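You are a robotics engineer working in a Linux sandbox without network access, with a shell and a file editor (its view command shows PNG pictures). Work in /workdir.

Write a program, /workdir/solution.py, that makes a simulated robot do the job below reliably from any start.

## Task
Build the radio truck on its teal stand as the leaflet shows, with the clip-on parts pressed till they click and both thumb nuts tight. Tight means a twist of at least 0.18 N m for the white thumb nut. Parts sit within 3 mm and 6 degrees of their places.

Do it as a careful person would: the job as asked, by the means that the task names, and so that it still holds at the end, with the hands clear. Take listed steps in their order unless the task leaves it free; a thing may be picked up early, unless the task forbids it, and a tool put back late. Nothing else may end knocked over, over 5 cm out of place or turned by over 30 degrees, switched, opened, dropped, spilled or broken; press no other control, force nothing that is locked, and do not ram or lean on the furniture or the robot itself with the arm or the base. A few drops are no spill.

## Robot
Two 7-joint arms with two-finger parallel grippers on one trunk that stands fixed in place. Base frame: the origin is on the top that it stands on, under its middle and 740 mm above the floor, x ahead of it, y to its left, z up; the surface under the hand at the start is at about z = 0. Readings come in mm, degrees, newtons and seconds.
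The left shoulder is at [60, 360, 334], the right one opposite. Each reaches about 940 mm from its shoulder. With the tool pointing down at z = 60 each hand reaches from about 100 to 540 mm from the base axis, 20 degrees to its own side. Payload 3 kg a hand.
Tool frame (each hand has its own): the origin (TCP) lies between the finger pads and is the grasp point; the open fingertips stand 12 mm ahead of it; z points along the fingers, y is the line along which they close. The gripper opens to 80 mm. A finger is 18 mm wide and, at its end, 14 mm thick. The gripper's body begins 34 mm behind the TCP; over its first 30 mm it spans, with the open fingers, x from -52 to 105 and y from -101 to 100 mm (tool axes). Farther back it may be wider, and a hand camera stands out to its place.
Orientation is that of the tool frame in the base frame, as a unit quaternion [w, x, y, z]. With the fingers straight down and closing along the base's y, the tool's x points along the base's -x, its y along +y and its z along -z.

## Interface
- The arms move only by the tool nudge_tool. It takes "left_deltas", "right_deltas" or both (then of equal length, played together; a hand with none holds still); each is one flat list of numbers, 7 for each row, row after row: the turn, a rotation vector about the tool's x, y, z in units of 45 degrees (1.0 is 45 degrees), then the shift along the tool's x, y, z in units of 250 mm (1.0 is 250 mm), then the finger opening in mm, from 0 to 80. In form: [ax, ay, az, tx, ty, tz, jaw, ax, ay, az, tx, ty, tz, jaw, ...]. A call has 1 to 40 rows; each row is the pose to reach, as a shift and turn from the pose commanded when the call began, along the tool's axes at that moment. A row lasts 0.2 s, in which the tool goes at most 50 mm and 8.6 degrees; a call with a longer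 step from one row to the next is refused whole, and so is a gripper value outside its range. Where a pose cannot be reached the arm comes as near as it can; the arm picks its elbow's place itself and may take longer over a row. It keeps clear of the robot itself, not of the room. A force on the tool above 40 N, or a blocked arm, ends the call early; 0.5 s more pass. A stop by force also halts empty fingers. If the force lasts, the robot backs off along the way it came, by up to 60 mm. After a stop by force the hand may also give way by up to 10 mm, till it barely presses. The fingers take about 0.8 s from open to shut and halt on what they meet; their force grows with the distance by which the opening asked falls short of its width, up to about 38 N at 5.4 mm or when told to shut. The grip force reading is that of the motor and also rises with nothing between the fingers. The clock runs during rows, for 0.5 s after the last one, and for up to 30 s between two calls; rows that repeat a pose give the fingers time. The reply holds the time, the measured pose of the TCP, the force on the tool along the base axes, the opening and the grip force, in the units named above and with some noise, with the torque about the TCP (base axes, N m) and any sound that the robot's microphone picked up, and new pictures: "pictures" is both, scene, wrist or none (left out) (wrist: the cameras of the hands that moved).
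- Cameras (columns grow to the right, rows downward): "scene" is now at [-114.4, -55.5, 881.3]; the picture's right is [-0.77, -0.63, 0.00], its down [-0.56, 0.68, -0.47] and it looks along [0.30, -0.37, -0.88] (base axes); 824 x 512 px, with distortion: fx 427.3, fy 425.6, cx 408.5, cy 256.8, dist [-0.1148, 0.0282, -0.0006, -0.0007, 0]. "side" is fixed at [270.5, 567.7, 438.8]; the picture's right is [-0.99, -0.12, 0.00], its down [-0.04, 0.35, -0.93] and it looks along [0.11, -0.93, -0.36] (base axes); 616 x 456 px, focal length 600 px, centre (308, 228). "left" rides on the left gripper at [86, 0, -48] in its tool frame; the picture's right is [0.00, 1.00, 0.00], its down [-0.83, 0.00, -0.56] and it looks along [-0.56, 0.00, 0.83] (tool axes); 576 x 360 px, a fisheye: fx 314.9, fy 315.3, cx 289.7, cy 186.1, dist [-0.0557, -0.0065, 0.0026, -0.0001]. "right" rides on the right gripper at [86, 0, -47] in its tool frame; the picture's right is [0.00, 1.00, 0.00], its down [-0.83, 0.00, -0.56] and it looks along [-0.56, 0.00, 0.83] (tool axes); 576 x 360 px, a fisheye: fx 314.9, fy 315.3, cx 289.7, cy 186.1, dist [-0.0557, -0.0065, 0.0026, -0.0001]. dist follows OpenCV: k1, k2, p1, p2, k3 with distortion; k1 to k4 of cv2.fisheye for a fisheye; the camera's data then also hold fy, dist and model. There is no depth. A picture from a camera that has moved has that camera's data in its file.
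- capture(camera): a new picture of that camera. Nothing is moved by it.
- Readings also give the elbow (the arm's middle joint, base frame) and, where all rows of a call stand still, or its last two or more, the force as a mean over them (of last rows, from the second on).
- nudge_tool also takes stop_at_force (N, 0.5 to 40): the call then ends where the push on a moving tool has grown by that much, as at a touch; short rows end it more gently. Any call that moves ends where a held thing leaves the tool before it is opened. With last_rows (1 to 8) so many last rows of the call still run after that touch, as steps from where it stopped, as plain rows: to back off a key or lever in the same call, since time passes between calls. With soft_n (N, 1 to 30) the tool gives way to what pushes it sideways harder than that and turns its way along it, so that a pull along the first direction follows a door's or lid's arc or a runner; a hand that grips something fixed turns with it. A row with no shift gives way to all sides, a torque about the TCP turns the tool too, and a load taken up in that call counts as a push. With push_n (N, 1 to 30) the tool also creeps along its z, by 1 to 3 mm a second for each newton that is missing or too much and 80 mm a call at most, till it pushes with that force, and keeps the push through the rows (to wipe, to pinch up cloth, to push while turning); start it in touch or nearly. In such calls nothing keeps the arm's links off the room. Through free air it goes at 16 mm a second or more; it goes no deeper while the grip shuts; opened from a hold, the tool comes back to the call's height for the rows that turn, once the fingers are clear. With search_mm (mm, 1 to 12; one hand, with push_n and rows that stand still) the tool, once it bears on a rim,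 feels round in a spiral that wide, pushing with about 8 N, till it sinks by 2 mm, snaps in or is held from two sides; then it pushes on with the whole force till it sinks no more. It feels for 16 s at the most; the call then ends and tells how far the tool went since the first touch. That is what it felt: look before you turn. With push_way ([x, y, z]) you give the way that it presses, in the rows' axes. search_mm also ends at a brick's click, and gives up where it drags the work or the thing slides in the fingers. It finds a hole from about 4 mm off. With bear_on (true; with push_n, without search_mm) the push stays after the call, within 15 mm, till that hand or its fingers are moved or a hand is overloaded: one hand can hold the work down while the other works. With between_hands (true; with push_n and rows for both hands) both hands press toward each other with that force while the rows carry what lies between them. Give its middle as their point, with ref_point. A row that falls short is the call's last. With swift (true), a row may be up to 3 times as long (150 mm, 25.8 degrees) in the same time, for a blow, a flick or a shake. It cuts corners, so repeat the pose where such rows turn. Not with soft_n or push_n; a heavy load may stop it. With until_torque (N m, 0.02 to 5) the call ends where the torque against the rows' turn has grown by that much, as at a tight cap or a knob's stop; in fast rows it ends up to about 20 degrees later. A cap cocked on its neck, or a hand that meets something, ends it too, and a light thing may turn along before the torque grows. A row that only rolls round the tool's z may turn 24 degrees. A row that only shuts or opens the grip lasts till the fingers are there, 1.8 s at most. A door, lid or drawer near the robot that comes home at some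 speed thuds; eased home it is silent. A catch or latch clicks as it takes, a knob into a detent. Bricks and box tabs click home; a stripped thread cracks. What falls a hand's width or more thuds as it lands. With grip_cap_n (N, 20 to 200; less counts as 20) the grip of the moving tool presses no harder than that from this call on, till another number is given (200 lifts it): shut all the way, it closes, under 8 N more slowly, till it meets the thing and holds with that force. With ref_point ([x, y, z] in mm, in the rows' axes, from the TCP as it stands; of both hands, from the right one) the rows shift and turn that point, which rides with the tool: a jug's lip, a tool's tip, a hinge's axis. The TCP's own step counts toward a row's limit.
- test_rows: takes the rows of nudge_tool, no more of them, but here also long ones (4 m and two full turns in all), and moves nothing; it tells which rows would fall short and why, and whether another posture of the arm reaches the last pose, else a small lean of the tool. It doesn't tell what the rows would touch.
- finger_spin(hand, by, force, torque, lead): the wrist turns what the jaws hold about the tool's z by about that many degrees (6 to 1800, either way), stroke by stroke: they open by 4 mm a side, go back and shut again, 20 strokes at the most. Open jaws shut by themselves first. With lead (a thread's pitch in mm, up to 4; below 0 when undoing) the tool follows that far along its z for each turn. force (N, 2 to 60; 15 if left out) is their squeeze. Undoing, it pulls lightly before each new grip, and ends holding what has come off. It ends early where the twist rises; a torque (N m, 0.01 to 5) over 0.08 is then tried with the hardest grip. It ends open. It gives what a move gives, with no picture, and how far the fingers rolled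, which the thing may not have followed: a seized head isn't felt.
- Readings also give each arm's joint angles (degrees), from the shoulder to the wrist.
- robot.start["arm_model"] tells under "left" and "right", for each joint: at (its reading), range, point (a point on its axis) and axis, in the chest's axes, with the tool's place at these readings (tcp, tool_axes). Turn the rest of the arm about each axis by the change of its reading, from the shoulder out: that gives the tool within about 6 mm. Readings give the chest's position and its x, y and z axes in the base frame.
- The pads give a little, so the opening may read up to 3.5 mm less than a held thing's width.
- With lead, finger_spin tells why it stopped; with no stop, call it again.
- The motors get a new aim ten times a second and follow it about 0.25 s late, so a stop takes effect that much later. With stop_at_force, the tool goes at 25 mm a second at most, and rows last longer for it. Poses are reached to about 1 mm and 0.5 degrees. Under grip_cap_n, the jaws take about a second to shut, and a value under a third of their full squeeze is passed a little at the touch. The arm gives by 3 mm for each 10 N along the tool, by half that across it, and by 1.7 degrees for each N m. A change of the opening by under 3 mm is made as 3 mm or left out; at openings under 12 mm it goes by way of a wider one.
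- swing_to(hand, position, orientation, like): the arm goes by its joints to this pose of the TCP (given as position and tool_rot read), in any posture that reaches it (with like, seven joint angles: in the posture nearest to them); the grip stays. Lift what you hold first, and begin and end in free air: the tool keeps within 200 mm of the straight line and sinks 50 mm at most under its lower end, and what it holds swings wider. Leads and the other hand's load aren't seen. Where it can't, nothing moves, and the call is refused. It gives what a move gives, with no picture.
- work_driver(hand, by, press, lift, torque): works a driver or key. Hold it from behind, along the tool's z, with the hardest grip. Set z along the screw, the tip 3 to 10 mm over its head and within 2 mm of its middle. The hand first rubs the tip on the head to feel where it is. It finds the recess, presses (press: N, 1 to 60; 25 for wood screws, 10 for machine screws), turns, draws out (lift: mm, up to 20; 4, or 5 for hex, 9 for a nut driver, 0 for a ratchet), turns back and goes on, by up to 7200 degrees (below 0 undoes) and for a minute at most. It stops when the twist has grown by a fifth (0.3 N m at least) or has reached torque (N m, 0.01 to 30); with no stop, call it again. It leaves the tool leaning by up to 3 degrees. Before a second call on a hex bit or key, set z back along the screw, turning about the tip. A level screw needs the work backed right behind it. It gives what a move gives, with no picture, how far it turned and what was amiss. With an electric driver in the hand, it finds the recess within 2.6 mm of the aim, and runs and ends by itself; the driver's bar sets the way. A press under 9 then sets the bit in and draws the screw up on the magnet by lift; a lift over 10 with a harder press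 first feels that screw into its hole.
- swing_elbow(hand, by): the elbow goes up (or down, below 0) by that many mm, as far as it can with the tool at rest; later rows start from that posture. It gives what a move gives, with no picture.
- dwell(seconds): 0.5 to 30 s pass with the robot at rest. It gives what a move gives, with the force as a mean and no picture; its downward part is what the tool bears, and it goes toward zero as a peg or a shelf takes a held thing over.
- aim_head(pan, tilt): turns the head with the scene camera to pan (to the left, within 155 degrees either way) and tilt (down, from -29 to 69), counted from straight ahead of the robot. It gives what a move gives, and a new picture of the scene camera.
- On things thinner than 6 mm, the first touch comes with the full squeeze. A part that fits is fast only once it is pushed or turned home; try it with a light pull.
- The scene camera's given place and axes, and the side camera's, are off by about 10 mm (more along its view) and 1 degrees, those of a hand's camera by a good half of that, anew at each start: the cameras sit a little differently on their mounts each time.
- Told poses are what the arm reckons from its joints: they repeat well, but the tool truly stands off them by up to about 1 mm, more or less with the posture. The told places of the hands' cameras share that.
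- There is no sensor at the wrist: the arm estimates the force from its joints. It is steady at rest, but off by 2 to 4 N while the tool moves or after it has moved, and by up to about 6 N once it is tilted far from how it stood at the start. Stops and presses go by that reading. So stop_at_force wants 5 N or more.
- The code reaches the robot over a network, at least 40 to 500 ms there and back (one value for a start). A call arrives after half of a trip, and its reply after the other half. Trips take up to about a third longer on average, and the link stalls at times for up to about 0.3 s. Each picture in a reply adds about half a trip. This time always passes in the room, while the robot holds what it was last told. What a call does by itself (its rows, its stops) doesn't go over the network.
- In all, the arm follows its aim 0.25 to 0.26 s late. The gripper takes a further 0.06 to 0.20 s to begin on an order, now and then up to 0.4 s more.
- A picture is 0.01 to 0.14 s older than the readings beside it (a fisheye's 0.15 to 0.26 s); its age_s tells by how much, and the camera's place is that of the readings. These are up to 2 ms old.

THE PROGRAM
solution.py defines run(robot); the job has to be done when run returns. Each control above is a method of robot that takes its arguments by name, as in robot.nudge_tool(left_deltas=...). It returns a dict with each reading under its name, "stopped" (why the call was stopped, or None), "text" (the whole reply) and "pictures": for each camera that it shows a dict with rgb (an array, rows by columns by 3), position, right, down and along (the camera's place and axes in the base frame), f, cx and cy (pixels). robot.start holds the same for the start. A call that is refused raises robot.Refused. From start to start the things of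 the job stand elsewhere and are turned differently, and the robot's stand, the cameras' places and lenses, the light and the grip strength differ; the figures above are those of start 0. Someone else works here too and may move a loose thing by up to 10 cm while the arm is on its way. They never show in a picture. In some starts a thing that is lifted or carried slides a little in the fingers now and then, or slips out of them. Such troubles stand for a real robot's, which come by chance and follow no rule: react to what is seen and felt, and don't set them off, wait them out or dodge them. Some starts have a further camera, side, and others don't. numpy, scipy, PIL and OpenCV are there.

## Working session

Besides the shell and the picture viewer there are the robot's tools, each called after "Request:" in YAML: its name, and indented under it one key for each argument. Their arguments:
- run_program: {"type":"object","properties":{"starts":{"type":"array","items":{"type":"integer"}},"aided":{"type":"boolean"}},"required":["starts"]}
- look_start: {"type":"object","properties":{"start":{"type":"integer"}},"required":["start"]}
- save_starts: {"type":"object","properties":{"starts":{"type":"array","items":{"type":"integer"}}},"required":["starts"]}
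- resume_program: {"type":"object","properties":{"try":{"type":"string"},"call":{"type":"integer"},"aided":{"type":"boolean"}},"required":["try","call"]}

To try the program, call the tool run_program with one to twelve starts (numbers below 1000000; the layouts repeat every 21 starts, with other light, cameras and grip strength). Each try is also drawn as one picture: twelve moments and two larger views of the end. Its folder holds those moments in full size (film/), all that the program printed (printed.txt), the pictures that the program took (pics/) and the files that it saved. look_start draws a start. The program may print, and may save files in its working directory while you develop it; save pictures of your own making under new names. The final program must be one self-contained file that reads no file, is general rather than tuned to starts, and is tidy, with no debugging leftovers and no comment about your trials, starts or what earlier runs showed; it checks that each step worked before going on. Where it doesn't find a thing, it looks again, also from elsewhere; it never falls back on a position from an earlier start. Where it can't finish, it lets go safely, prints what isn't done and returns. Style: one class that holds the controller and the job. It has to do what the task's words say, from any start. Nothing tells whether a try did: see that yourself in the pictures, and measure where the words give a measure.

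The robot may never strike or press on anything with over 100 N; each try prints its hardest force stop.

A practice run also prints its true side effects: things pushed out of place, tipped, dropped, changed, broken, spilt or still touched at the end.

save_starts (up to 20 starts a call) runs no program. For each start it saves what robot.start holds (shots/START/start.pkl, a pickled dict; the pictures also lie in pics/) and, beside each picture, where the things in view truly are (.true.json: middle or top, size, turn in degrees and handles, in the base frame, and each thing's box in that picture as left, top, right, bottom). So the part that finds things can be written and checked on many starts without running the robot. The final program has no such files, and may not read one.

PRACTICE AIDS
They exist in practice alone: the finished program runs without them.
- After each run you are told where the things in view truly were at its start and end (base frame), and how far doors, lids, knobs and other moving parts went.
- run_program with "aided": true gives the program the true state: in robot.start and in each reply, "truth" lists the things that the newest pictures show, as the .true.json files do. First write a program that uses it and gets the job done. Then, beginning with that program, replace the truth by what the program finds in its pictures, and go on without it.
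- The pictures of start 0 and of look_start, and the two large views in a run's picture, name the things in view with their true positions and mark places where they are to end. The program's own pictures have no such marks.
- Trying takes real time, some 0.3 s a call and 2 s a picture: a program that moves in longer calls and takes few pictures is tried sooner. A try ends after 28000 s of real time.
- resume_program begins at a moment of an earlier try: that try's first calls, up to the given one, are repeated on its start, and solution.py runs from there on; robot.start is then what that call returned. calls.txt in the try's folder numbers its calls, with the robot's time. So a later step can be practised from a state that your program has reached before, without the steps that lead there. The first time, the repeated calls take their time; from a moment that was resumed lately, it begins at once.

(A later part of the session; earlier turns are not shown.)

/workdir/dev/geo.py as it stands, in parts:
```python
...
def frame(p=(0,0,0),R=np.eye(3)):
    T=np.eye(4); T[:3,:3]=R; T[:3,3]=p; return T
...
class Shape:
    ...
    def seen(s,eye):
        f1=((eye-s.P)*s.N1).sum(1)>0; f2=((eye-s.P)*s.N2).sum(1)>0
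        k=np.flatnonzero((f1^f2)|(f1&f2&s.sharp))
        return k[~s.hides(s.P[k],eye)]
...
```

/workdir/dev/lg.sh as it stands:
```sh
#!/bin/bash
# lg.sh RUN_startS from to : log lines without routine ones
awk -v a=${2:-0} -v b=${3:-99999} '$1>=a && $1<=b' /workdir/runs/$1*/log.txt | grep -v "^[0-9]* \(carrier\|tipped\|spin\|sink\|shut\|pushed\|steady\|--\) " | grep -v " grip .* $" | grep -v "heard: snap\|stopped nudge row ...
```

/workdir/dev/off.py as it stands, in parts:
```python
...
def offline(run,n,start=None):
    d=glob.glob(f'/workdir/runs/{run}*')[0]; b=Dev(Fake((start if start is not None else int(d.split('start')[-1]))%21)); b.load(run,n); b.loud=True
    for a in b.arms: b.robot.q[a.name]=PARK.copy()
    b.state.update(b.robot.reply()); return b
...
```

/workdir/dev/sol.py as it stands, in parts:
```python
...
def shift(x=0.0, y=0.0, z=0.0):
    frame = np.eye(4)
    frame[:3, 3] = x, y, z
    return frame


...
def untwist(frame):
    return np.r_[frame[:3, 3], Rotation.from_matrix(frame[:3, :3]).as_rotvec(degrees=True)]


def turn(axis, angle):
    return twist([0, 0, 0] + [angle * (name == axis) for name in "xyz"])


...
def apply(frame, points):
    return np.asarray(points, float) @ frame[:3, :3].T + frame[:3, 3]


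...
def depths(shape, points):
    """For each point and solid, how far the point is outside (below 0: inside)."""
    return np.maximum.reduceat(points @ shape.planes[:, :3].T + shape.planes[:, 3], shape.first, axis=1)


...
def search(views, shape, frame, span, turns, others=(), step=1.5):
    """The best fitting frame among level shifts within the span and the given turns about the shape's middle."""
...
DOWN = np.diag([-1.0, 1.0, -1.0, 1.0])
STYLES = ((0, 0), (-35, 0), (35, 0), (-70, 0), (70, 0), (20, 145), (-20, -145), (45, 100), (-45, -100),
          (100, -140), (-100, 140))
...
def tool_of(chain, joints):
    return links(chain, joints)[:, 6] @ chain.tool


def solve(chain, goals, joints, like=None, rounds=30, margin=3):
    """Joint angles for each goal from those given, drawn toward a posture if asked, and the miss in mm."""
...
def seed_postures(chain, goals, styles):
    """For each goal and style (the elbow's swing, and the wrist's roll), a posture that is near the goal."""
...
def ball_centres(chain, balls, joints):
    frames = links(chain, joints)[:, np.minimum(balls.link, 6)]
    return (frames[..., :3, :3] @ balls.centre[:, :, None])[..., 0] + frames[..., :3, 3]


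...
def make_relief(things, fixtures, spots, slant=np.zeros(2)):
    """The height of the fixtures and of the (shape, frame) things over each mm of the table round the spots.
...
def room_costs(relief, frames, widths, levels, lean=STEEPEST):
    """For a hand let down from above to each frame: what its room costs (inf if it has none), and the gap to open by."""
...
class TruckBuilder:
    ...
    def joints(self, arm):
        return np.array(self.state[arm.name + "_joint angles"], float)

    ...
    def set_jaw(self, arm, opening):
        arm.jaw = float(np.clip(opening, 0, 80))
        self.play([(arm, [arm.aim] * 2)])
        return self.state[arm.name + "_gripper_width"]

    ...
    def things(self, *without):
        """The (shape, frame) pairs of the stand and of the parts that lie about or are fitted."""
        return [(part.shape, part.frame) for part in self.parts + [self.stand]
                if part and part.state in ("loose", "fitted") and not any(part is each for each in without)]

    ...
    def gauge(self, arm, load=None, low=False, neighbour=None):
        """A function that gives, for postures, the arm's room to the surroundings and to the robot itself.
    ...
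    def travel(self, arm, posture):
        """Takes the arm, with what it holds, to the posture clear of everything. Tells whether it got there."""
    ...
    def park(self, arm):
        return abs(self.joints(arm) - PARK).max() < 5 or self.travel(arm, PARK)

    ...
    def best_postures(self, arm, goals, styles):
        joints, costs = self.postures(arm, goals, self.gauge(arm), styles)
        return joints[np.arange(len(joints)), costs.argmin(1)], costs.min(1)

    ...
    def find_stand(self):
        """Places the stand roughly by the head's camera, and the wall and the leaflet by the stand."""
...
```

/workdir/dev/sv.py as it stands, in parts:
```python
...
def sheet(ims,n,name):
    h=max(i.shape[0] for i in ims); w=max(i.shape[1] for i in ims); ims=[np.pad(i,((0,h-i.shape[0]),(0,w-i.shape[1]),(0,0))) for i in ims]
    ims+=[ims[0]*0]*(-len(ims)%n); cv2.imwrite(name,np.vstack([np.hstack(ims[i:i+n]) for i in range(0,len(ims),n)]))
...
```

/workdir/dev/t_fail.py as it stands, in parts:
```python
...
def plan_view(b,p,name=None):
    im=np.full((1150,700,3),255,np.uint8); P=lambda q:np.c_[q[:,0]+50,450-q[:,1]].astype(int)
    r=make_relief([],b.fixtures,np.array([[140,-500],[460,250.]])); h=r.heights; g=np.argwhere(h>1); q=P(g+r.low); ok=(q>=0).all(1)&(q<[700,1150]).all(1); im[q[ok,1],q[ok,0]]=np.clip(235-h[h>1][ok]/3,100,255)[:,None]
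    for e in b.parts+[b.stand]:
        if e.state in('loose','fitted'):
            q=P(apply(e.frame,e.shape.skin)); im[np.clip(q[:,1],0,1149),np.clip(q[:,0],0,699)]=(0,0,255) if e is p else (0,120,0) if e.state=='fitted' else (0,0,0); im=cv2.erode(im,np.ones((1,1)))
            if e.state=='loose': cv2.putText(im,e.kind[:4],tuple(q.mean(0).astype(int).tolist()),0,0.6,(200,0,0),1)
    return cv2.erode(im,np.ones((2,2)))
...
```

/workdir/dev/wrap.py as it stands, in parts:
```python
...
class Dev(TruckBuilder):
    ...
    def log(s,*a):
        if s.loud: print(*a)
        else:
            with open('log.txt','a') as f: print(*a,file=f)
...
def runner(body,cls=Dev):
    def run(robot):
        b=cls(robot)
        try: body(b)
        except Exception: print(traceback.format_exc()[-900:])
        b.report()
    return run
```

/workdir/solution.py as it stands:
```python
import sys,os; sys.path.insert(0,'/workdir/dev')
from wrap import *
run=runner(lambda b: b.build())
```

```bash
cd /workdir; W=170 dev/lg.sh 064_start3 0 1500 | grep -v pecks | tail -60; echo; W=170 dev/lg.sh 064_start10 0 1500 | grep -v "pecks\|==" | tail -50
```

```text
155 == chassis left 1.76 [-52 0 14 0 0 0] 6.00 4.00 [0 0]
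170 place chassis 0.45 [-0.1 0.0 -0.1 0.0 -0.0 -0.0] 6
191 shift motor right 1.28
203 drag motor [55.15 55.15] [1.3 -1.2 6.2]
204 dragged [55.2 55.2 0.0] [0.4 -3.3 8.9]
225 review bull bar 0.17
225 review exhaust 0.49
225 found motor 0.73 [139.9 87.5 9.6] [-0.4 -0.0 -0.9]
225 seek motor 9 [bull bar]
251 review exhaust 0.34
251 found bull bar 1.26 [421.2 -440.9 11.9] [1.0 -0.0 0.0]
251 seek bull bar 12 []
251 shift aerial left 0.81 0.53 [280.00 -262.46]
272 shift motor right 1.61 8.08 [150.33 113.27]
278 place motor 0.37 [-0.3 -0.0 -0.0 -0.4 -0.0 -0.9] 7
305 review exhaust 0.40
305 found motor 0.94 [138.8 87.6 9.5] [-0.0 0.0 1.0]
305 seek motor 12 []
305 shift motor right 1.46 1.69 [382.14 290.89]
324 == motor left 1.69 [8 3 20 0 0 0] 8.00 2.00 [0 0]
361 == battery left 0.56 [0 0 20 0 0 0] 8.00 4.00 [0 0]
383 == receiver right 0.69 [0 0 20 0 0 0] 8.00 4.00 [0 0]
408 == geared axle right 0.30 [0 -43 4 0 0 -90] 8.00 4.00 [0 0]
436 == plain axle left 0.00 [0 43 4 0 0 90] 8.00 4.00 [0 0]
467 shift cab left 0.54 0.18 [490.00 262.54]
485 shift bumper left 0.34 1.08 [432.17 -326.23]
503 == bumper left 1.08 [-13 0 16 -25 0 178] 8.00 4.00 [15 15]
535 shift bull bar right 0.29
545 drag bull bar [0.00 36.00] [-3.5 2.5 11.5]
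546   stopped nudge row 6 (right hand): the force on the tool passed its limit at 40 N (the readings are [1.2 0.6 0.7]
546 dragged [0.4 15.3 2.7] [1.2 0.6 0.7]
574 review exhaust 0.33
574 found bull bar 1.31 [424.0 -425.9 12.3] [1.0 0.0 0.0]
574 seek bull bar 12 []
574 == bull bar right 2.47 [10 0 13 73 0 164] 8.00 4.00 [41 48]
607 == body left 0.33 [10 0 14 0 0 0] 8.00 4.00 [0 0]
642 == spare wheel right 0.31 [0 0 17 0 0 0] 8.00 4.00 [0 0]
677 == nut right 0.13 [0 0 15 0 0 180] 8.00 4.00 [0 0]
698   SLIP  []
722 found nut 1.65 [385.5 145.5 6.5] [0.0 -0.0 1.0]
722 seek nut 11 []
722 shift nut right 2.10 0.17 [235.00 232.54]
741 == nut right 0.17 [0 0 15 0 0 180] 8.00 4.00 [0 0]
778 shift nut right 1.26 0.29 [265.00 247.54]
790   SLIP  []
810 found nut 1.66 [352.4 201.1 7.1] [0.0 0.0 1.0]
810 seek nut 10 []
810 == nut right 0.20 [0 0 15 0 0 180] 8.00 4.00 [0 0]
848 no plan roll bar [465.4 -23.7 8.6] [1.0 0.0 -0.1]
858 no plan roll bar [465.4 -23.9 9.1] [1.0 0.0 -0.1]
867 no plan roll bar [465.5 -23.9 8.9] [1.0 0.0 -0.1]
876 no plan roll bar [465.6 -23.9 8.9] [1.0 0.0 -0.1]
885 no plan roll bar [465.6 -24.0 8.9] [1.0 -0.0 -0.1]
894 no plan roll bar [465.6 -23.9 8.9] [1.0 -0.0 -0.1]
903 no plan roll bar [465.6 -23.8 9.1] [1.0 -0.0 -0.1]
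912 no plan roll bar [465.5 -23.7 9.2] [1.0 0.0 -0.1]
921 no plan roll bar [465.6 -23.8 9.2] [1.0 0.0 -0.1]
930 no plan roll bar [465.6 -23.9 9.0] [1.0 0.0 -0.1]
939 no plan roll bar [465.6 -24.0 8.9] [1.0 0.0 -0.1]
948 no plan roll bar [465.5 -23.9 9.0] [1.0 -0.0 -0.1]

707 shift nut left 23.05
707 shift nut left 86.45
707 shift nut left 25.05
707 shift nut left 88.30
707 shift nut left 90.30
707 no plan nut [15.2 -257.4 0.6] [0.0 -0.0 1.0]
710 shift nut left 92.30
710 shift nut left 27.05
712   short left [99.0 -244.0 141.2] [84.6 0.7 8.1] 19.48 [56 26 32 121 134 14 -3] [(row 14: the arm would meet the robot's body; short by 5.0 mm and 1.0 degrees)]
713   short left [99.0 -244.0 141.2] [84.6 0.7 8.1] 19.50 [56 26 32 121 134 14 -3] [(row 1: the arm would meet the robot's body; short by 26.0 mm and 6.0 degrees)]
714   short left [99.0 -244.0 141.2] [84.6 0.7 8.1] 19.50 [56 26 32 121 134 14 -3] [(row 1: the arm would meet the robot's body; short by 26.0 mm and 6.0 degrees)]
714 shift nut left 29.05
715   short left [99.0 -244.0 141.2] [84.6 0.7 8.1] 19.50 [56 26 32 121 134 14 -3] [(row 1: the arm would meet the robot's body; short by 26.0 mm and 6.0 degrees)]
716   short left [99.0 -244.0 141.2] [84.6 0.7 8.1] 19.50 [56 26 32 121 134 14 -3] [(row 1: the arm would meet the robot's body; short by 26.0 mm and 6.0 degrees)]
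717   short left [99.0 -244.0 141.2] [84.6 0.7 8.1] 19.50 [56 26 32 121 134 14 -3] [(row 1: the arm would meet the robot's body; short by 26.0 mm and 6.0 degrees)]
717 shift nut left 31.05
718   short left [99.0 -244.0 141.2] [84.6 0.7 8.1] 19.50 [56 26 32 121 134 14 -3] [(row 1: the arm would meet the robot's body; short by 26.0 mm and 6.0 degrees)]
719   short left [99.0 -244.0 141.2] [84.6 0.7 8.1] 19.50 [56 26 32 121 134 14 -3] [(row 1: the arm would meet the robot's body; short by 26.0 mm and 6.0 degrees)]
720   short left [99.0 -244.0 141.2] [84.6 0.7 8.1] 19.50 [56 26 32 121 134 14 -3] [(row 1: the arm would meet the robot's body; short by 26.0 mm and 6.0 degrees)]
720 shift nut left 33.05
721   short left [99.0 -244.0 141.2] [84.6 0.7 8.1] 19.50 [56 26 32 121 134 14 -3] [(row 1: the arm would meet the robot's body; short by 26.0 mm and 6.0 degrees)]
722   short left [99.0 -244.0 141.2] [84.6 0.7 8.1] 19.50 [56 26 32 121 134 14 -3] [(row 1: the arm would meet the robot's body; short by 26.0 mm and 6.0 degrees)]
723   short left [99.0 -244.0 141.2] [84.6 0.7 8.1] 19.50 [56 26 32 121 134 14 -3] [(row 1: the arm would meet the robot's body; short by 26.0 mm and 6.0 degrees)]
723 shift nut left 35.05
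724   short left [99.0 -244.0 141.2] [84.6 0.7 8.1] 19.50 [56 26 32 121 134 14 -3] [(row 1: the arm would meet the robot's body; short by 26.0 mm and 6.0 degrees)]
725   short left [99.0 -244.0 141.2] [84.6 0.7 8.1] 19.50 [56 26 32 121 134 14 -3] [(row 1: the arm would meet the robot's body; short by 26.0 mm and 6.0 degrees)]
726   short left [99.0 -244.0 141.2] [84.6 0.7 8.1] 19.50 [56 26 32 121 134 14 -3] [(row 1: the arm would meet the robot's body; short by 26.0 mm and 6.0 degrees)]
726 no plan nut [15.2 -257.4 0.6] [0.0 -0.0 1.0]
728 shift nut left 37.05
731   short left [81.5 -242.8 134.7] [67.1 1.9 1.6] 5.87 [58 26 30 122 142 19 11] [(row 6: the arm would meet the robot's body; short by 29.0 mm and 3.0 degrees)]
732   short left [81.7 -242.7 134.6] [67.3 2.0 1.5] 5.79 [58 26 30 122 142 19 11] [(row 1: the arm would meet the robot's body; short by 29.0 mm and 3.0 degrees)]
733   short left [81.7 -242.7 134.6] [67.3 2.0 1.5] 5.87 [58 26 30 122 142 19 11] [(row 1: the arm would meet the robot's body; short by 29.0 mm and 2.0 degrees)]
733 shift nut left 94.30
733 shift nut left 39.05
734   short left [81.7 -242.7 134.6] [67.3 2.0 1.5] 5.87 [58 26 30 122 142 19 11] [(row 1: the arm would meet the robot's body; short by 30.0 mm and 3.0 degrees)]
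735   short left [81.7 -242.7 134.6] [67.3 2.0 1.5] 5.87 [58 26 30 122 142 19 11] [(row 1: the arm would meet the robot's body; short by 30.0 mm and 3.0 degrees)]
736   short left [81.7 -242.7 134.6] [67.3 2.0 1.5] 5.87 [58 26 30 122 142 19 11] [(row 1: the arm would meet the robot's body; short by 30.0 mm and 3.0 degrees)]
736 shift nut left 41.05
737   short left [81.7 -242.7 134.6] [67.3 2.0 1.5] 5.87 [58 26 30 122 142 19 11] [(row 1: the arm would meet the robot's body; short by 30.0 mm and 3.0 degrees)]
738   short left [81.7 -242.7 134.6] [67.3 2.0 1.5] 5.87 [58 26 30 122 142 19 11] [(row 1: the arm would meet the robot's body; short by 30.0 mm and 3.0 degrees)]
739   short left [81.7 -242.7 134.6] [67.3 2.0 1.5] 5.87 [58 26 30 122 142 19 11] [(row 1: the arm would meet the robot's body; short by 30.0 mm and 3.0 degrees)]
739 shift nut left 43.05
740   short left [81.7 -242.7 134.6] [67.3 2.0 1.5] 5.87 [58 26 30 122 142 19 11] [(row 1: the arm would meet the robot's body; short by 30.0 mm and 3.0 degrees)]
741   short left [81.7 -242.7 134.6] [67.3 2.0 1.5] 5.87 [58 26 30 122 142 19 11] [(row 1: the arm would meet the robot's body; short by 30.0 mm and 3.0 degrees)]
742   short left [81.7 -242.7 134.6] [67.3 2.0 1.5] 5.87 [58 26 30 122 142 19 11] [(row 1: the arm would meet the robot's body; short by 30.0 mm and 3.0 degrees)]
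742 shift nut left 45.05
743   short left [81.7 -242.7 134.6] [67.3 2.0 1.5] 5.87 [58 26 30 122 142 19 11] [(row 1: the arm would meet the robot's body; short by 30.0 mm and 3.0 degrees)]
744   short left [81.7 -242.7 134.6] [67.3 2.0 1.5] 5.87 [58 26 30 122 142 19 11] [(row 1: the arm would meet the robot's body; short by 30.0 mm and 3.0 degrees)]
745   short left [81.7 -242.7 134.6] [67.3 2.0 1.5] 5.87 [58 26 30 122 142 19 11] [(row 1: the arm would meet the robot's body; short by 30.0 mm and 3.0 degrees)]
745 no plan nut [15.2 -257.4 0.6] [0.0 -0.0 1.0]
```

```bash
cd /workdir; W=190 dev/lg.sh 064_start10 0 712 | grep -v "pecks" | awk 'NR<=75'; W=150 dev/lg.sh 064_start3 0 160; W=150 dev/lg.sh 064_start2 0 1500 | grep -v "==\|pecks \[[0-9.]*\]"
```

```text
21 mount left [-1.6 1.6 -0.5 -0.5 0.7 -0.8] [325.0 -0.7 0.0] [0.58 2339]
71 mount right [0.8 -0.9 -1.1 -0.3 0.4 -0.2] [325.7 -0.6 -0.1] [0.61 2290]
88 shift plain axle left 0.26 0.00 [145.00 -143.06]
111 shift seat left 0.61 0.13 [430.00 -279.06]
127 shift bull bar right 0.50 2.53 [411.16 -368.06]
146 shift motor right 0.83 1.51 [445.00 168.64]
164 shift roll bar left 0.00
174 drag roll bar [-46.36 12.42] [0.0 2.2 7.0]
175 dragged [-46.4 12.4 -0.0] [2.7 0.8 4.8]
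205 review exhaust 0.49
205 found roll bar 1.36 [206.9 -19.1 6.1] [1.0 -0.0 -0.1]
205 seek roll bar 14 []
205 shift roll bar right 1.03 3.87 [295.00 275.83]
224 shift exhaust right 1.23 2.68 [154.10 6.94]
240 shift chassis left 4.62 0.99 [250.00 -263.06]
261 == chassis left 0.55 [-20 0 14 0 0 0] 8.00 4.00 [0 0]
292 == motor left 1.51 [8 3 20 0 0 0] 8.00 2.00 [0 0]
324 == battery left 1.30 [-11 0 20 -13 0 180] 8.00 4.00 [8 8]
328 place battery 0.03 [-7.2 -1.7 0.0 0.0 -0.0 4.3] 1
352 review bull bar 0.33
352 review cab 0.46
352 found battery 1.22 [488.5 121.0 8.0] [0.0 -0.0 -1.0]
352 seek battery 11 []
352 shift battery left 4.62 7.11 [392.19 182.79]
369 shift battery right 5.10 0.61 [445.00 171.94]
388 == battery left 0.61 [-4 0 20 0 0 0] 8.00 4.00 [0 0]
413 shift receiver right 2.69 0.38 [475.00 -413.06]
433 == receiver right 0.38 [0 0 17 0 0 0] 8.00 4.00 [0 0]
461 == geared axle right 0.49 [0 -44 4 6 -6 90] 8.00 4.00 [16 16]
489 == plain axle left 0.00 [0 43 4 0 0 90] 8.00 4.00 [0 0]
520 shift bumper left 0.90 1.20 [260.65 -263.06]
537 == bumper left 1.11 [-13 0 16 -25 0 178] 8.00 4.00 [15 16]
570 == bull bar right 2.53 [16 0 11 0 56 0] 8.00 4.00 [33 56]
605 == body left 0.13 [10 0 17 0 0 0] 8.00 4.00 [0 0]
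640 == spare wheel left 0.35 [0 0 17 0 0 0] 8.00 4.00 [0 0]
672 shift nut left 4.37
672 shift nut left 6.37
672 shift nut left 8.37
672 shift nut left 10.37
672 shift nut left 12.37
672 shift nut left 14.51
672 no plan nut [16.4 -257.5 0.6] [-0.0 -0.0 1.0]
679 shift nut left 3.02
679 shift nut left 5.02
679 shift nut left 7.02
685   short left [13.3 -249.5 123.5] [0.0 -0.4 82.5] 0.32 [38 43 59 123 -106 44 106] [(row 1: the arm would meet the robot's body; short by 21.0 mm and 0.0 degrees)]
686 shift nut left 16.54
686 shift nut left 18.54
686 shift nut left 20.40
686 no plan nut [15.3 -257.8 0.5] [0.0 -0.0 1.0]
686 shift nut left 22.54
686 shift nut left 24.40
686 shift nut left 26.54
686 shift nut left 28.40
686 shift nut left 30.40
686 shift nut left 32.40
686 no plan nut [15.3 -257.8 0.5] [0.0 -0.0 1.0]
686 shift nut left 34.54
686 shift nut left 36.40
686 shift nut left 38.40
686 shift nut left 40.40
686 shift nut left 42.54
686 shift nut left 44.40
686 no plan nut [15.3 -257.8 0.5] [0.0 -0.0 1.0]
686 shift nut left 46.54
686 shift nut left 48.40
686 shift nut left 50.40
686 shift nut left 52.40
686 shift nut left 54.40
686 shift nut left 56.40
686 no plan nut [15.3 -257.8 0.5] [0.0 -0.0 1.0]
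686 shift nut left 58.54
686 shift nut left 60.40
686 shift nut left 62.40
686 shift nut left 64.40
22 mount left [-2.0 -2.5 -11.7 0.2 -0.0 -0.1] [324.5 -0.1 -0.5] [0.68 2282]
73 mount right [-2.8 4.4 -5.2 -0.4 0.7 -0.3] [324.4 0.0 0.2] [0.54 2247]
83 shift aerial right 0.62 0.26 [175.00 22.54]
100 shift body right 3.12 0.22 [175.00 -128.56]
116 shift seat left 1.12 0.13 [370.87 -217.96]
135 shift nut right 0.49 0.13 [445.00 157.54]
155 == chassis left 1.76 [-52 0 14 0 0 0] 6.00 4.00 [0 0]
21 mount left [-1.4 -4.2 14.7 0.4 0.2 0.2] [324.7 -0.1 -0.1] [0.59 2284]
71 mount right [-2.8 3.4 -0.7 -0.9 0.4 -0.0] [325.4 -0.2 -0.3] [0.60 2291]
84 shift plain axle right 0.62 0.00 [160.00 110.76]
105 shift cab left 1.20 0.53 [235.00 -279.24]
126 shift exhaust left 0.00
129 place exhaust 0.39 [-0.3 -0.1 0.1 0.7 -0.0 0.0] 6
151 found exhaust 0.69 [276.1 -9.6 6.9] [1.0 -0.0 -0.0]
151 seek exhaust 10 []
151 shift exhaust left 0.00
154 place exhaust 0.41 [-0.1 0.6 0.1 3.8 -0.0 0.0] 6
159 drag exhaust [-62.35 36.00] [0.0 1.8 6.0]
160 dragged [-62.4 36.0 0.0] [-2.2 -1.7 -2.1]
182 found exhaust 0.75 [260.4 -1.5 6.8] [1.0 -0.0 -0.0]
182 seek exhaust 10 []
182 shift exhaust right 2.38 2.40 [139.10 -84.24]
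259 thumb motor left 1.00 [6.5 1.0 32.8 0.0 -9.0 0.0]
324 pecks [3.3 5.9 5.9 3.2] at [1.4 0.8 0.0] [0.7 0.7 0.0]
422 shift bull bar left 0.82 2.56 [456.16 -249.24]
467 pecks [3.8 5.3 5.3 2.8] at [-0.8 -0.8 -1.1] [-0.2 -0.4 -0.4]
525 put back
571 inspect body 2.93 0.98 [-0.1 -1.5 -0.3 -0.0 0.1 0.7]
687 shift aerial right 0.54 0.31 [160.00 125.76]
706 shift roll bar left 2.63 3.91 [415.00 334.66]
764 pecks [3.3 3.5 2.8 3.4 3.5 2.7 3.5 3.3 3.6 3.4 3.4 3.3 3.3 3.3 3.3 3.4 3.5 3.2 3.2 2.9 2.5] at [0.0 0.0 0.0] [-0.3 0.7 0.4]
790 pecks [2.3 2.2 3.0 2.4 2.2 2.9 2.9 2.3 3.1 3.3 3.3 3.0 2.6 2.8 3.2 3.4 3.4 3.0 2.6 2.5 2.6] at [0.0 0.0 0.0] [-0.4 0.9 0.4]
797 thumb roll bar left 0.00 [0.0 -0.0 70.3 -0.0 -0.0 -150.0]
817 SLID [0.0 10.3 0.0]
817 put back
849 shift exhaust left 1.09 2.32 [366.90 256.21]
873 place exhaust 0.35 [-0.0 0.4 0.5 0.5 0.0 0.0] 2
895 found exhaust 0.83 [385.6 245.2 6.8] [1.0 0.0 -0.0]
895 seek exhaust 10 []
899 place exhaust 0.43 [-0.1 -0.0 -0.1 0.0 -0.1 -0.0] 7
```

```bash
cd /workdir/dev; cat t_fail.py | head -30; cat > /tmp/a.py <<'E'
import sys; sys.path.insert(0,'/workdir/dev')
from off import *
from t_fail import plan_view
from sv import sheet
ims=[]
for r,n,k in (('064_start3',858,'roll bar'),('064_start10',710,'nut')):
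    b=offline(r,n); p=next(q for q in b.parts if not q.home); ims.append(plan_view(b,p))
sheet(ims,2,'/workdir/m1.png')
E
../py /tmp/a.py 2>&1 | cut -c1-200 | head
```

```text
from t_all import *
from off import why
def restore(n,k):
    b=setup(n)
    for p,(f,s) in zip(b.parts,pickle.load(open(f'/tmp/fail{n}_{k}.pkl','rb'))): p.frame,p.state=f,s
    return b,b.parts[k]
def plan_view(b,p,name=None):
    im=np.full((1150,700,3),255,np.uint8); P=lambda q:np.c_[q[:,0]+50,450-q[:,1]].astype(int)
    r=make_relief([],b.fixtures,np.array([[140,-500],[460,250.]])); h=r.heights; g=np.argwhere(h>1); q=P(g+r.low); ok=(q>=0).all(1)&(q<[700,1150]).all(1); im[q[ok,1],q[ok,0]]=np.clip(235-h[h>1][ok]/3,100,255)[:,None]
    for e in b.parts+[b.stand]:
        if e.state in('loose','fitted'):
            q=P(apply(e.frame,e.shape.skin)); im[np.clip(q[:,1],0,1149),np.clip(q[:,0],0,699)]=(0,0,255) if e is p else (0,120,0) if e.state=='fitted' else (0,0,0); im=cv2.erode(im,np.ones((1,1)))
            if e.state=='loose': cv2.putText(im,e.kind[:4],tuple(q.mean(0).astype(int).tolist()),0,0.6,(200,0,0),1)
    return cv2.erode(im,np.ones((2,2)))
if __name__=='__main__':
  ims=[]
  for a in sys.argv[1:]:
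    n,k=map(int,a.split('_')); b,p=restore(n,k); why(b,p,b.seat_frame(p)@p.shape.symmetries,tag=a); ims.append(cv2.resize(plan_view(b,p),None,fx=.42,fy=.42,interpolation=cv2.INTER_AREA))
  from sv import sheet; sheet(ims,5,'/workdir/m1.png')
```

View /workdir/m1.png

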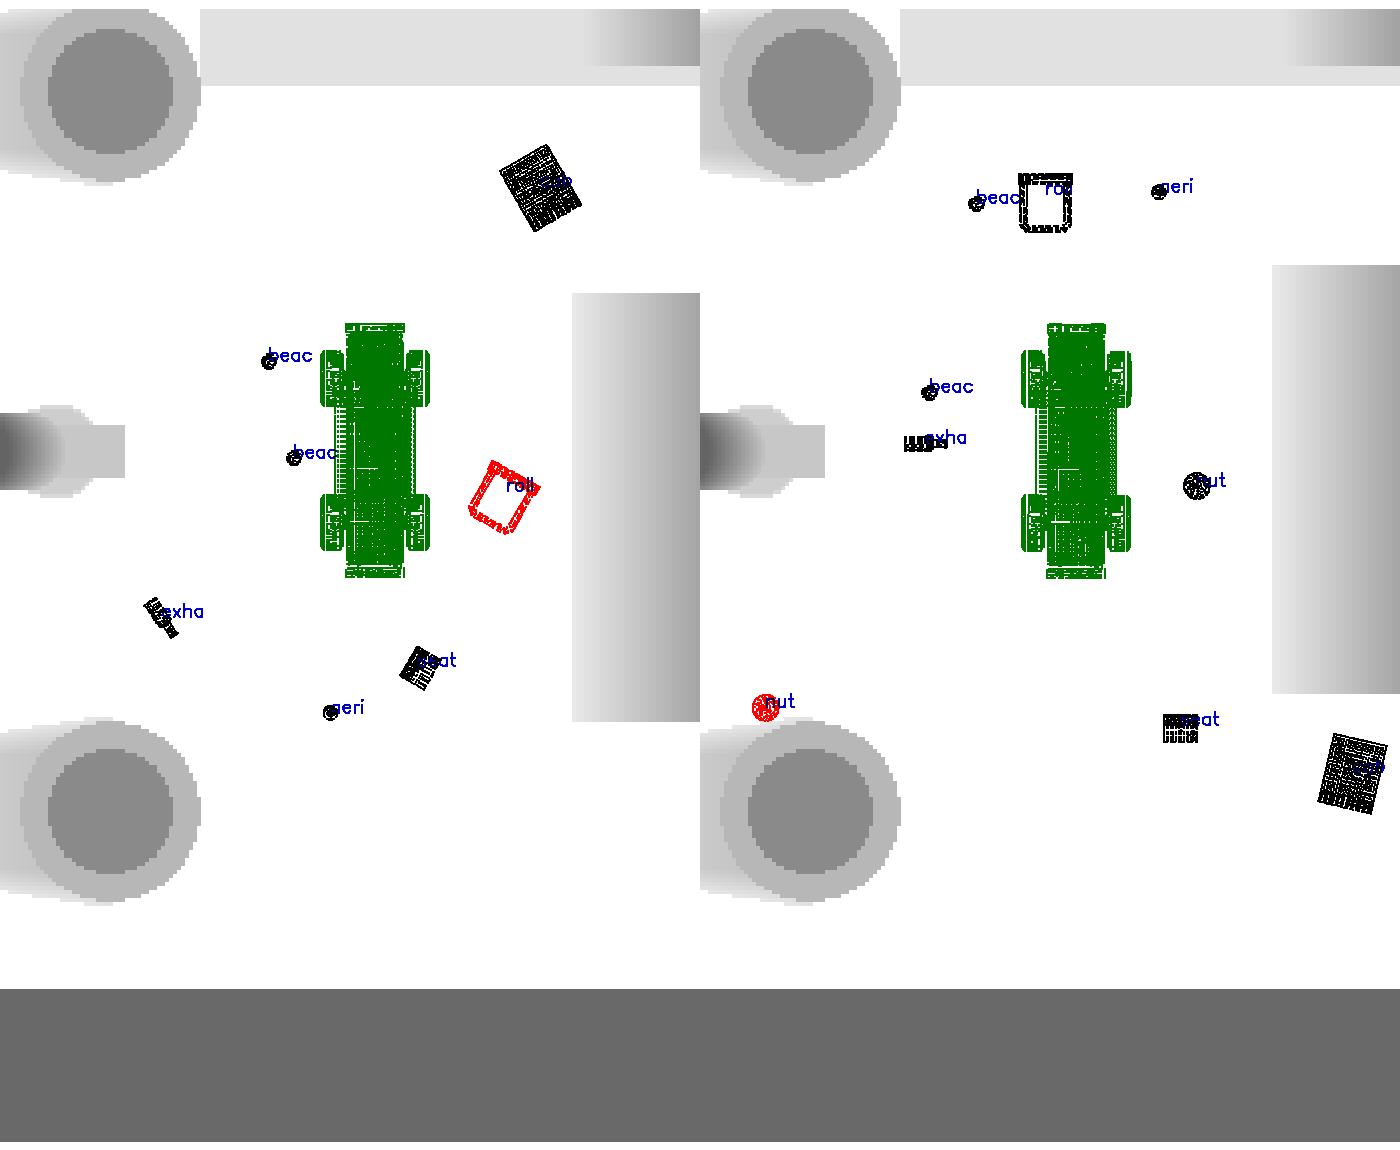

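```bash
cd /workdir/dev; cat ../src/40_kin.py | sed -n 1,125p | grep -v "^$" | cut -c1-160; grep -h "short.*robot's body" ../runs/*/log.txt | sed 's/^[0-9]* *//' | awk '!s[$2 $3 $4 $5]++' | wc -l
```

```text
# ---------------------------------------------------------------- arm kinematics
DOWN = np.diag([-1.0, 1.0, -1.0, 1.0])
STYLES = ((0, 0), (-35, 0), (35, 0), (-70, 0), (70, 0), (20, 145), (-20, -145), (45, 100), (-45, -100),
          (100, -140), (-100, 140))
def make_chain(start, hand):
    model = start["arm_model"][hand]
    axes, chest = np.array(start["chest axes"], float).T, np.array(start["chest position"], float)
    tool = shift(*(axes @ model["tcp"] + chest))
    tool[:3, :3] = Rotation.from_matrix(axes @ np.array(model["tool_axes"]).T).as_matrix()
    ways = unit(np.array(model["axis"]) @ axes.T)
    cross = np.array([np.cross(np.eye(3), way) for way in ways])
    return Record(at=np.array(model["at"]), limits=np.array(model["range"], float), axes=ways, tool=tool,
                  points=np.array(model["point"]) @ axes.T + chest, cross=cross, square=cross @ cross)
def links(chain, joints):
    """For each posture, how each link has moved from the model's posture."""
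    angles = np.radians(np.atleast_2d(joints) - chain.at)[:, :, None, None]
    turns = np.eye(3) + np.sin(angles) * chain.cross + (1 - np.cos(angles)) * chain.square
    frames = np.zeros(turns.shape[:2] + (4, 4))
    frames[..., :3, :3], frames[..., 3, 3] = turns, 1
    frames[..., :3, 3] = chain.points - (turns @ chain.points[:, :, None])[..., 0]
    for joint in range(1, 7):
        frames[:, joint] = frames[:, joint - 1] @ frames[:, joint]
    return frames
def tool_of(chain, joints):
    return links(chain, joints)[:, 6] @ chain.tool
def solve(chain, goals, joints, like=None, rounds=30, margin=3):
    """Joint angles for each goal from those given, drawn toward a posture if asked, and the miss in mm."""
    goals = np.reshape(goals, (-1, 4, 4))
    joints = np.array(np.broadcast_to(joints, (len(goals), 7)), float)
    for left in range(rounds, 0, -1):
        frames = links(chain, joints)
        tools = frames[:, 6] @ chain.tool
        ways = (frames[..., :3, :3] @ chain.axes[:, :, None])[..., 0]
        points = (frames[..., :3, :3] @ chain.points[:, :, None])[..., 0] + frames[..., :3, 3]
        slopes = np.concatenate([np.cross(ways, tools[:, None, :3, 3] - points) / 300, ways], 2)
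        turns = Rotation.from_matrix(goals[:, :3, :3] @ tools[:, :3, :3].transpose(0, 2, 1)).as_rotvec()
        error = np.c_[(goals[:, :3, 3] - tools[:, :3, 3]) / 300, turns]
        pull = np.zeros_like(joints)
        if like is not None and left > 8:
            pull = np.radians(like - joints) * [0.06, 0.06, 0.6, 0.06, 0.09, 0.06, 0.02]
        normal = slopes.transpose(0, 2, 1) @ slopes + (0.02 if left > 8 else 1e-4) * np.eye(6)
        rest = error - (pull[:, None] @ slopes)[:, 0]
        step = pull + (slopes @ np.linalg.solve(normal, rest[..., None]))[..., 0]
        step *= np.minimum(1, 0.5 / (abs(step).max(1) + 1e-9))[:, None]
        joints = np.clip(joints + np.degrees(step), chain.limits[:, 0] + margin, chain.limits[:, 1] - margin)
    return joints, 300 * norm(error, axis=1)
def seed_postures(chain, goals, styles):
    """For each goal and style (the elbow's swing, and the wrist's roll), a posture that is near the goal."""
    goals, (elbows, rolls) = np.repeat(goals, len(styles), 0), np.tile(styles, (len(goals), 1)).T
    wrist = goals[:, :3, 3] - 207 * goals[:, :3, 2] - chain.points[1]
    bearing = np.degrees(np.arctan2(wrist[:, 1], wrist[:, 0]))
    x, y = goals[:, :3, 0], goals[:, :3, 1]
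    heading = np.degrees(np.arctan2(-x[:, 1] - y[:, 0], y[:, 1] - x[:, 0]))
    joints = np.where(rolls[:, None] == 0, [0.0, 10, 0, 125, 0, 40, 0], [0.0, 14, 0, 155, 0, -10, 0])
    joints[:, 0], joints[:, 2], joints[:, 4] = chain.axes[0, 2] * bearing - 0.8 * elbows, elbows, rolls
    joints[:, 6] = (chain.axes[0, 2] * (bearing - heading) - rolls + 225) % 360 - 225
    return joints
def strain(distance):
    """Roughly how awkward it is for an arm to work this far from its shoulder's axis."""
    return np.maximum(0, 330 - distance) / 80 + np.maximum(0, distance - 660) / 70
def arm_balls(chain):
    """Balls that cover the arm in the model's posture: link, centre and radius."""
    _, shoulder, upper, elbow, _, wrist, flange = chain.points
    fore = chain.axes[4] * np.sign(chain.axes[4] @ (wrist - elbow))
    side, up = chain.axes[5] * chain.axes[0, 2], -chain.tool[:3, 2]
    knuckle = flange + 107 * up
    balls = [(0, shoulder + s * 68 * chain.axes[1], 62) for s in BOTH]
    balls += [(1, shoulder + share * (upper - shoulder), 62) for share in (0.3, 0.6)] + [(2, upper, 62)]
    balls += [(2, elbow + s * 62 * chain.axes[3], 60) for s in BOTH]
    balls += [(3, wrist - back * fore, 62) for back in (370, 300, 235)]
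    balls += [(4, wrist - back * fore + out * side, radius)
              for back, out, radius in ((175, 30, 52), (135, 78, 42), (68, 80, 42), (0, 80, 50))]
    balls += [(5, wrist + 15 * side, 58), (5, knuckle + 38 * up, 50), (5, knuckle - 15 * up, 54)]
    hand = [(0, 0, -155, 50), (0, 0, -118, 50), (92, 0, -64, 27), (55, 0, -80, 18), (-40, 0, -62, 24)]
    hand += [(0, y, z, radius) for y in (-80, -40, 0, 40, 80) for z, radius in ((-54, 25), (-80, 31))]
    hand += [(0, y, -10, 24) for y in (-42, -14, 14, 42)]
    balls += [(6, apply(chain.tool, ball[:3]), ball[3]) for ball in hand]
    link, centre, radius = map(np.array, zip(*balls))
    return Record(link=link, centre=centre, radius=radius.astype(float))
def ball_centres(chain, balls, joints):
    frames = links(chain, joints)[:, np.minimum(balls.link, 6)]
    return (frames[..., :3, :3] @ balls.centre[:, :, None])[..., 0] + frames[..., :3, 3]
def between(start, end, shares):
    """Frames along the straight way from one frame to another."""
    step = untwist(inv(start) @ end)
    return np.array([start @ twist(step * share) for share in shares])
def follow(chain, joints, frames):
    """The postures that the arm takes along these frames when it moves its joints least, and its misses."""
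    postures, misses = [], []
    for frame in frames:
        joints, miss = solve(chain, frame, joints, rounds=4)
        postures.append(joints[0])
        misses.append(miss[0])
    return np.array(postures), np.array(misses)
def cover(points, size=24):
    """Centres and radii of balls that cover the points."""
    cells = np.unique(np.floor(points / size), axis=0, return_inverse=True)[1].ravel()
    groups = [points[cells == cell] for cell in range(cells.max() + 1)]
    centres = np.array([(group.min(0) + group.max(0)) / 2 for group in groups])
    return centres, np.array([norm(group - centre, axis=1).max() for group, centre in zip(groups, centres)])
15
```

```bash
cd /workdir/dev; cat > t_body.py <<'E'
from off import *
import re
b=offline('064_start10',710); seen=set()
names=['clamp0','clamp1','bracket','mast','head']+[s+n for s in 'RL' for n in('foot','col','heel')]
for f in sorted(glob.glob('/workdir/runs/*/log.txt')):
    for l in open(f):
        if 'short' in l and "robot's body" in l:
            m=re.findall(r'\[([-\d. ]+)\]',l); arm=b.arms['short right' in l]; q=np.array(m[2].split(),float); key=(arm.name,)+tuple((q/3).round())
            if key in seen: continue
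            seen.add(key); C=ball_centres(arm.chain,arm.balls,q)[0]; D=depths(b.mounts,C)-arm.balls.radius[:,None]; D[arm.balls.link<2]=999
            o=np.dstack(np.unravel_index(np.argsort(D.ravel()),D.shape))[0]; out=[];u=set()
            for i,j in o:
                k=(arm.balls.link[i],j)
                if k not in u and len(out)<3: u.add(k); out.append('L%d#%d-%s %.0f z%.0f'%(k[0],i,names[j],D[i,j],C[i,2]))
            T=tool_of(arm.chain,q)[0]
            print(f.split('/')[3][:11],arm.name[0],m[0],T[:3,2].round(1),'|',' | '.join(out))
E
../py t_body.py | cut -c1-200; cat x_probe.py | head -40
```

```text
056_start0 r 372.6 -297.4 127.4 [ 0.2  0.1 -1. ] | L4#12-Rcol 28 z360 | L5#14-Rcol 78 z304 | L4#13-Rfoot 90 z295
056_start0 l 161.2 -240.7 148.5 [ 0.  -0.5 -0.9] | L6#35-Rfoot 12 z162 | L6#35-Rheel 34 z162 | L6#30-Rcol 37 z205
062_start5 l 150.3 -269.4 87.9 [-0.5 -0.2 -0.9] | L6#21-Rfoot 12 z163 | L6#21-Rcol 39 z163 | L6#32-Rheel 54 z97
062_start5 l 175.7 -261.7 39.3 [-0.5  0.  -0.9] | L6#19-Rfoot 4 z141 | L6#19-Rcol 31 z141 | L6#19-Rheel 37 z141
062_start5 l 151.2 -266.7 89.3 [-0.4 -0.2 -0.9] | L6#21-Rfoot 9 z160 | L6#21-Rcol 35 z160 | L6#32-Rheel 48 z95
062_start5 l 173.3 -359.2 82.5 [-0.6  0.  -0.8] | L6#34-Rfoot 5 z89 | L6#34-Rcol 32 z89 | L4#13-Rcol 58 z309
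064_start0 r 371.6 -285.1 129.3 [ 0.2  0.1 -1. ] | L4#12-Rcol 28 z360 | L5#14-Rcol 78 z305 | L4#13-Rfoot 90 z295
064_start10 l 13.3 -249.5 123.5 [ 0.3 -0.5 -0.8] | L6#33-Rfoot 9 z132 | L6#32-Rheel 19 z132 | L4#13-mast 21 z260
064_start10 l 13.0 -250.0 124.8 [ 0.3 -0.5 -0.8] | L6#33-Rfoot 11 z132 | L6#32-Rheel 20 z131 | L4#13-mast 24 z264
064_start10 l 99.0 -244.0 141.2 [-0.3 -0.7 -0.6] | L6#32-Rfoot 7 z160 | L6#33-Rheel 22 z151 | L6#32-Rcol 34 z160
064_start10 l 81.5 -242.8 134.7 [-0.3 -0.8 -0.6] | L6#33-Rfoot 7 z144 | L6#33-Rheel 23 z144 | L6#19-Rcol 26 z250
import sys,os; sys.path.insert(0,'/workdir/dev')
from wrap import *
import re
def body(b):
    b.find_stand(); L,R=b.arms
    b.park(R); b.park(L); c=(60,-360); arm=L
    for a,head in ((113,80),(135,80),(90,80),(60,60),(25,25),(0,10)):
        out=turn('z',a)[:3,0]; far=170
        F=lambda r,z,lean,yaw:shift(c[0]+r*out[0],c[1]+r*out[1],z)@turn('z',head)@turn('y',lean)@turn('z',180+yaw)@DOWN
        for yaw,tests in ((180,[(65,z) for z in (5,25,60,100,140)]+[(57,25),(50,20),(44,12)]),(0,[(20,12),(30,25)])):
            j,cost=b.best_postures(arm,(shift(*120*turn('z',head)[:3,0])@F(130,240,45,yaw))[None],STYLES)
            if not np.isfinite(cost[0]): print(a,yaw,'no posture'); continue
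            arm.jaw=0.
            if not b.travel(arm,j[0]): print('no travel'); continue
            res=[]
            for lean,z in tests:
                rs=far-3*np.arange(39); steps=[untwist(inv(arm.aim)@F(r,z,lean,yaw)) for r in rs]
                t=b.robot.test_rows(**{arm.name+'_deltas':[float(v) for s in steps for v in (*s[3:]/45,*s[:3]/250,0.)]})['text']
                m=re.search(r'\(row (\d+): ([^;]*)',t); res.append('%d/z%d:%s%s'%(lean,z,m and rs[int(m.group(1))-1],'' if not m or 'body' in m.group(2) else '('+m.group(2)[-22:]+')'))
            print(a,head,'cam top' if yaw else 'cam out',' '.join(res))
run=runner(body)
```

```bash
cd /workdir/dev; cat > x_probe2.py <<'E'
import sys,os; sys.path.insert(0,'/workdir/dev')
from wrap import *
import re
def body(b):
    b.find_stand(); L,R=b.arms
    b.park(R); b.park(L); arm=L; rec=[]
    def probe(tag,c,a,R0,zs,far,jaw=0.,safe=260):
        out=turn('z',a)[:3,0]; F=lambda r,z:shift(c[0]+r*out[0],c[1]+r*out[1],z)@R0
        j,cost=b.best_postures(arm,F(far+20,safe)[None],STYLES)
        if not np.isfinite(cost[0]): print(tag,'no posture'); return
        arm.jaw=jaw
        if not b.travel(arm,j[0]): print(tag,'no travel'); return
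        b.set_jaw(arm,jaw); res=[]
        for z in zs:
            rs=far-4*np.arange(40); steps=[untwist(inv(arm.aim)@F(r,z)) for r in rs]
            t=b.robot.test_rows(**{arm.name+'_deltas':[float(v) for s in steps for v in (*s[3:]/45,*s[:3]/250,jaw)]})['text']
            m=re.search(r'\(row (\d+): ([^;]*)',t); r=m and rs[int(m.group(1))-1]
            res.append('z%d:%s%s'%(z,r,'' if not m or 'body' in m.group(2) else '('+m.group(2)[-12:]+')'))
            if m and 'body' in m.group(2): rec.append((tag,F(r+2,z),jaw,b.joints(arm)))
        print(tag,' '.join(res))
    T=lambda head,lean,yaw:turn('z',head)@turn('y',lean)@turn('z',yaw)@DOWN
    foot=(60,-360)
    probe('foot tips',foot,60,T(60,60,0),(100,140,170,200,230,260,290),200)
    for yaw in (0,90,180,270):
        probe('foot down yaw%d'%yaw,foot,50,T(50,0,yaw),(15,50,100,150,200),300)
    probe('foot down open',foot,50,T(50,30,90),(15,50,100,150),260,80.)
    probe('mast x',(0,0),0,T(0,55,0),(20,50,80,110,140,200,260),200,safe=200)
    probe('mast -y',(0,0),-50,T(0,40,0),(20,50,80,110,140,200),200,safe=200)
    for yaw in (0,90,180):
        probe('mast down yaw%d'%yaw,(0,0),-20,T(0,0,yaw),(15,50,100,150),260,safe=200)
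    pickle.dump(rec,open('probe.pkl','wb'))
run=runner(body)
E
cp x_probe2.py ../solution.py
```

```text
(no output)
```

Request:
run_program:
  starts: [10]
  aided: true

```text
start 10: the program ran to its end; ended at 67 s after 79 calls; force stops 0; side effects: none; picture: runs/065_start10/film.png
truly, at the start (base frame, mm): truck chassis middle [247.0, -359.0, 33.0], turned -81.0 degrees; truck battery middle [477.0, 31.0, 9.0], turned 41.0 degrees; plain axle middle [358.0, 174.0, 27.0], turned 178.0 degrees; geared axle middle [119.0, 196.0, 27.0], turned 22.0 degrees; truck body middle [346.0, -268.0, 18.0], turned -91.0 degrees; spare wheel middle [500.0, 310.0, 9.0], turned -143.0 degrees; truck motor middle [283.0, 253.0, 10.0], turned 130.0 degrees; radio receiver middle [125.0, -32.0, 8.0], turned -87.0 degrees; truck bumper middle [499.0, -318.0, 7.0], turned 161.0 degrees; bull bar middle [431.0, -208.0, 13.0], turned 91.0 degrees; white thumb nut middle [446.0, -35.0, 7.0], turned 172.0 degrees; white thumb nut middle [16.0, -257.0, 7.0], turned 1.0 degrees; truck seat middle [325.0, -107.0, 17.0], turned -168.0 degrees; roll bar middle [250.0, -25.0, 6.0], turned -108.0 degrees; truck aerial middle [408.0, 260.0, 46.0], turned -88.0 degrees; exhaust stack middle [259.0, 156.0, 7.0], turned -38.0 degrees
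truly, at the end (base frame, mm): truck chassis middle [247.0, -359.0, 33.0], turned -81.0 degrees; truck battery middle [477.0, 31.0, 9.0], turned 41.0 degrees; plain axle middle [358.0, 174.0, 27.0], turned 178.0 degrees; geared axle middle [119.0, 196.0, 27.0], turned 22.0 degrees; truck body middle [346.0, -268.0, 18.0], turned -91.0 degrees; spare wheel middle [500.0, 310.0, 9.0], turned -143.0 degrees; truck motor middle [283.0, 253.0, 10.0], turned 130.0 degrees; radio receiver middle [125.0, -32.0, 8.0], turned -87.0 degrees; truck bumper middle [499.0, -318.0, 7.0], turned 161.0 degrees; bull bar middle [431.0, -208.0, 13.0], turned 91.0 degrees; white thumb nut middle [446.0, -35.0, 7.0], turned 172.0 degrees; white thumb nut middle [16.0, -257.0, 7.0], turned 1.0 degrees; truck seat middle [325.0, -107.0, 17.0], turned -168.0 degrees; roll bar middle [250.0, -25.0, 6.0], turned -108.0 degrees; truck aerial middle [408.0, 260.0, 46.0], turned -88.0 degrees; exhaust stack middle [259.0, 156.0, 7.0], turned -38.0 degrees
foot tips z100:116 z140:116 z170:96(he other arm) z200:116(he other arm) z230:132(he other arm) z260:132(he other arm) z290:116(he other arm)
foot down yaw0 no posture
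foot down yaw90 z15:200 z50:200 z100:200 z150:164(he other arm) z200:200(he other arm)
foot down yaw180 z15:152 z50:152 z100:152(he other arm) z150:156(he other arm) z200:156(he other arm)
foot down yaw270 z15:204 z50:204 z100:200 z150:164(he other arm) z200:192(he other arm)
foot down open z15:164 z50:164 z100:152(he other arm) z150:116(he other arm)
mast x z20:52 z50:64 z80:44 z110:None z140:None z200:None z260:None
mast -y z20:64 z50:68 z80:48 z110:None z140:None z200:None
mast down yaw0 z15:124 z50:None z100:None z150:None
mast down yaw90 z15:136 z50:120 z100:None z150:None
mast down yaw180 z15:None z50:None z100:None z150:None
calls 79 39 s cpu 4 MB 201
```

```bash
cd /workdir/dev; cat > /tmp/a.py <<'E'
import sys; sys.path.insert(0,'/workdir/dev')
from off import *
b=offline('064_start10',672); p=next(q for q in b.parts if not q.home); p=min([q for q in b.parts if q.kind=='nut'],key=lambda q:q.frame[0,3])
h=b.holds['nut']; starts=p.frame@p.shape.symmetries; starts=starts[starts[:,2,2]>0]
sp=np.vstack([p.frame[:2,3]-50,p.frame[:2,3]+50]); arm=b.arms[0]
for slant in ((0,0),(0,0.8),(-0.3,0.7),(0.4,0.7)):
    slant=np.array(slant,float); A=make_relief(b.things(p),b.fixtures,sp,slant)
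    F=(starts[:,None]@h.frames).reshape(-1,4,4); W=np.tile(h.widths,len(starts))
    t,_=room_costs(A,F,W,TAKING); ok=np.isfinite(t); G=F[ok]
    print(slant,'room ok',ok.sum(),'of',len(F),'min',t.min())
    if not ok.any(): continue
    G=G[np.random.default_rng(0).permutation(len(G))[:200]]
    j,m=solve(arm.chain,np.repeat(G,len(STYLES),0),seed_postures(arm.chain,G,STYLES),seed_postures(arm.chain,G,STYLES),margin=5); room,robot=b.gauge(arm,None,True,PARK)(j); r=m<0.5
    print('  ik',r.sum(),'room',(r&(room>8)).sum(),'robot',np.sort(robot[r&(room>8)])[::-1][:200:20].round())
    for i in np.argsort(-np.where(r&(room>8),robot,-99))[:4]:
        C=ball_centres(arm.chain,arm.balls,j[i])[0]; D=depths(b.mounts,C)-arm.balls.radius[:,None]; D[(arm.balls.link<2)|((arm.balls.link==6)&(arm.balls.radius<45))]=999; k=np.unravel_index(D.argmin(),D.shape)
        O=cdist(C,ball_centres(b.arms[1].chain,b.arms[1].balls,PARK)[0])-arm.balls.radius[:,None]-b.arms[1].balls.radius-10
        print('   ',j[i].round(),G[i//len(STYLES)][:3,2].round(2),G[i//len(STYLES)][:3,0].round(1),'%.0f'%robot[i],k[0],k[1],'%.0f'%D.min(),'other',np.unravel_index(O.argmin(),O.shape)[0],'%.0f'%O.min())
corners=apply(p.frame,p.shape.corners)[:,:2]
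print([depths(b.fixtures, np.c_[corners + 50 * s, np.full(len(corners), 90)]).min() for s in np.array([(0, 0), (0, 0.8), (0, -0.8), (0.8, 0)])])
E
../py /tmp/a.py 2>&1 | cut -c1-200 | head -40
```

```text
[0. 0.] room ok 0 of 19440 min inf
[0.  0.8] room ok 0 of 19440 min inf
[-0.3  0.7] room ok 0 of 19440 min inf
[0.4 0.7] room ok 0 of 19440 min inf
[np.float64(-2.3985000934046354), np.float64(34.96003340308695), np.float64(-37.61419436885211), np.float64(-11.174518761865954)]
```

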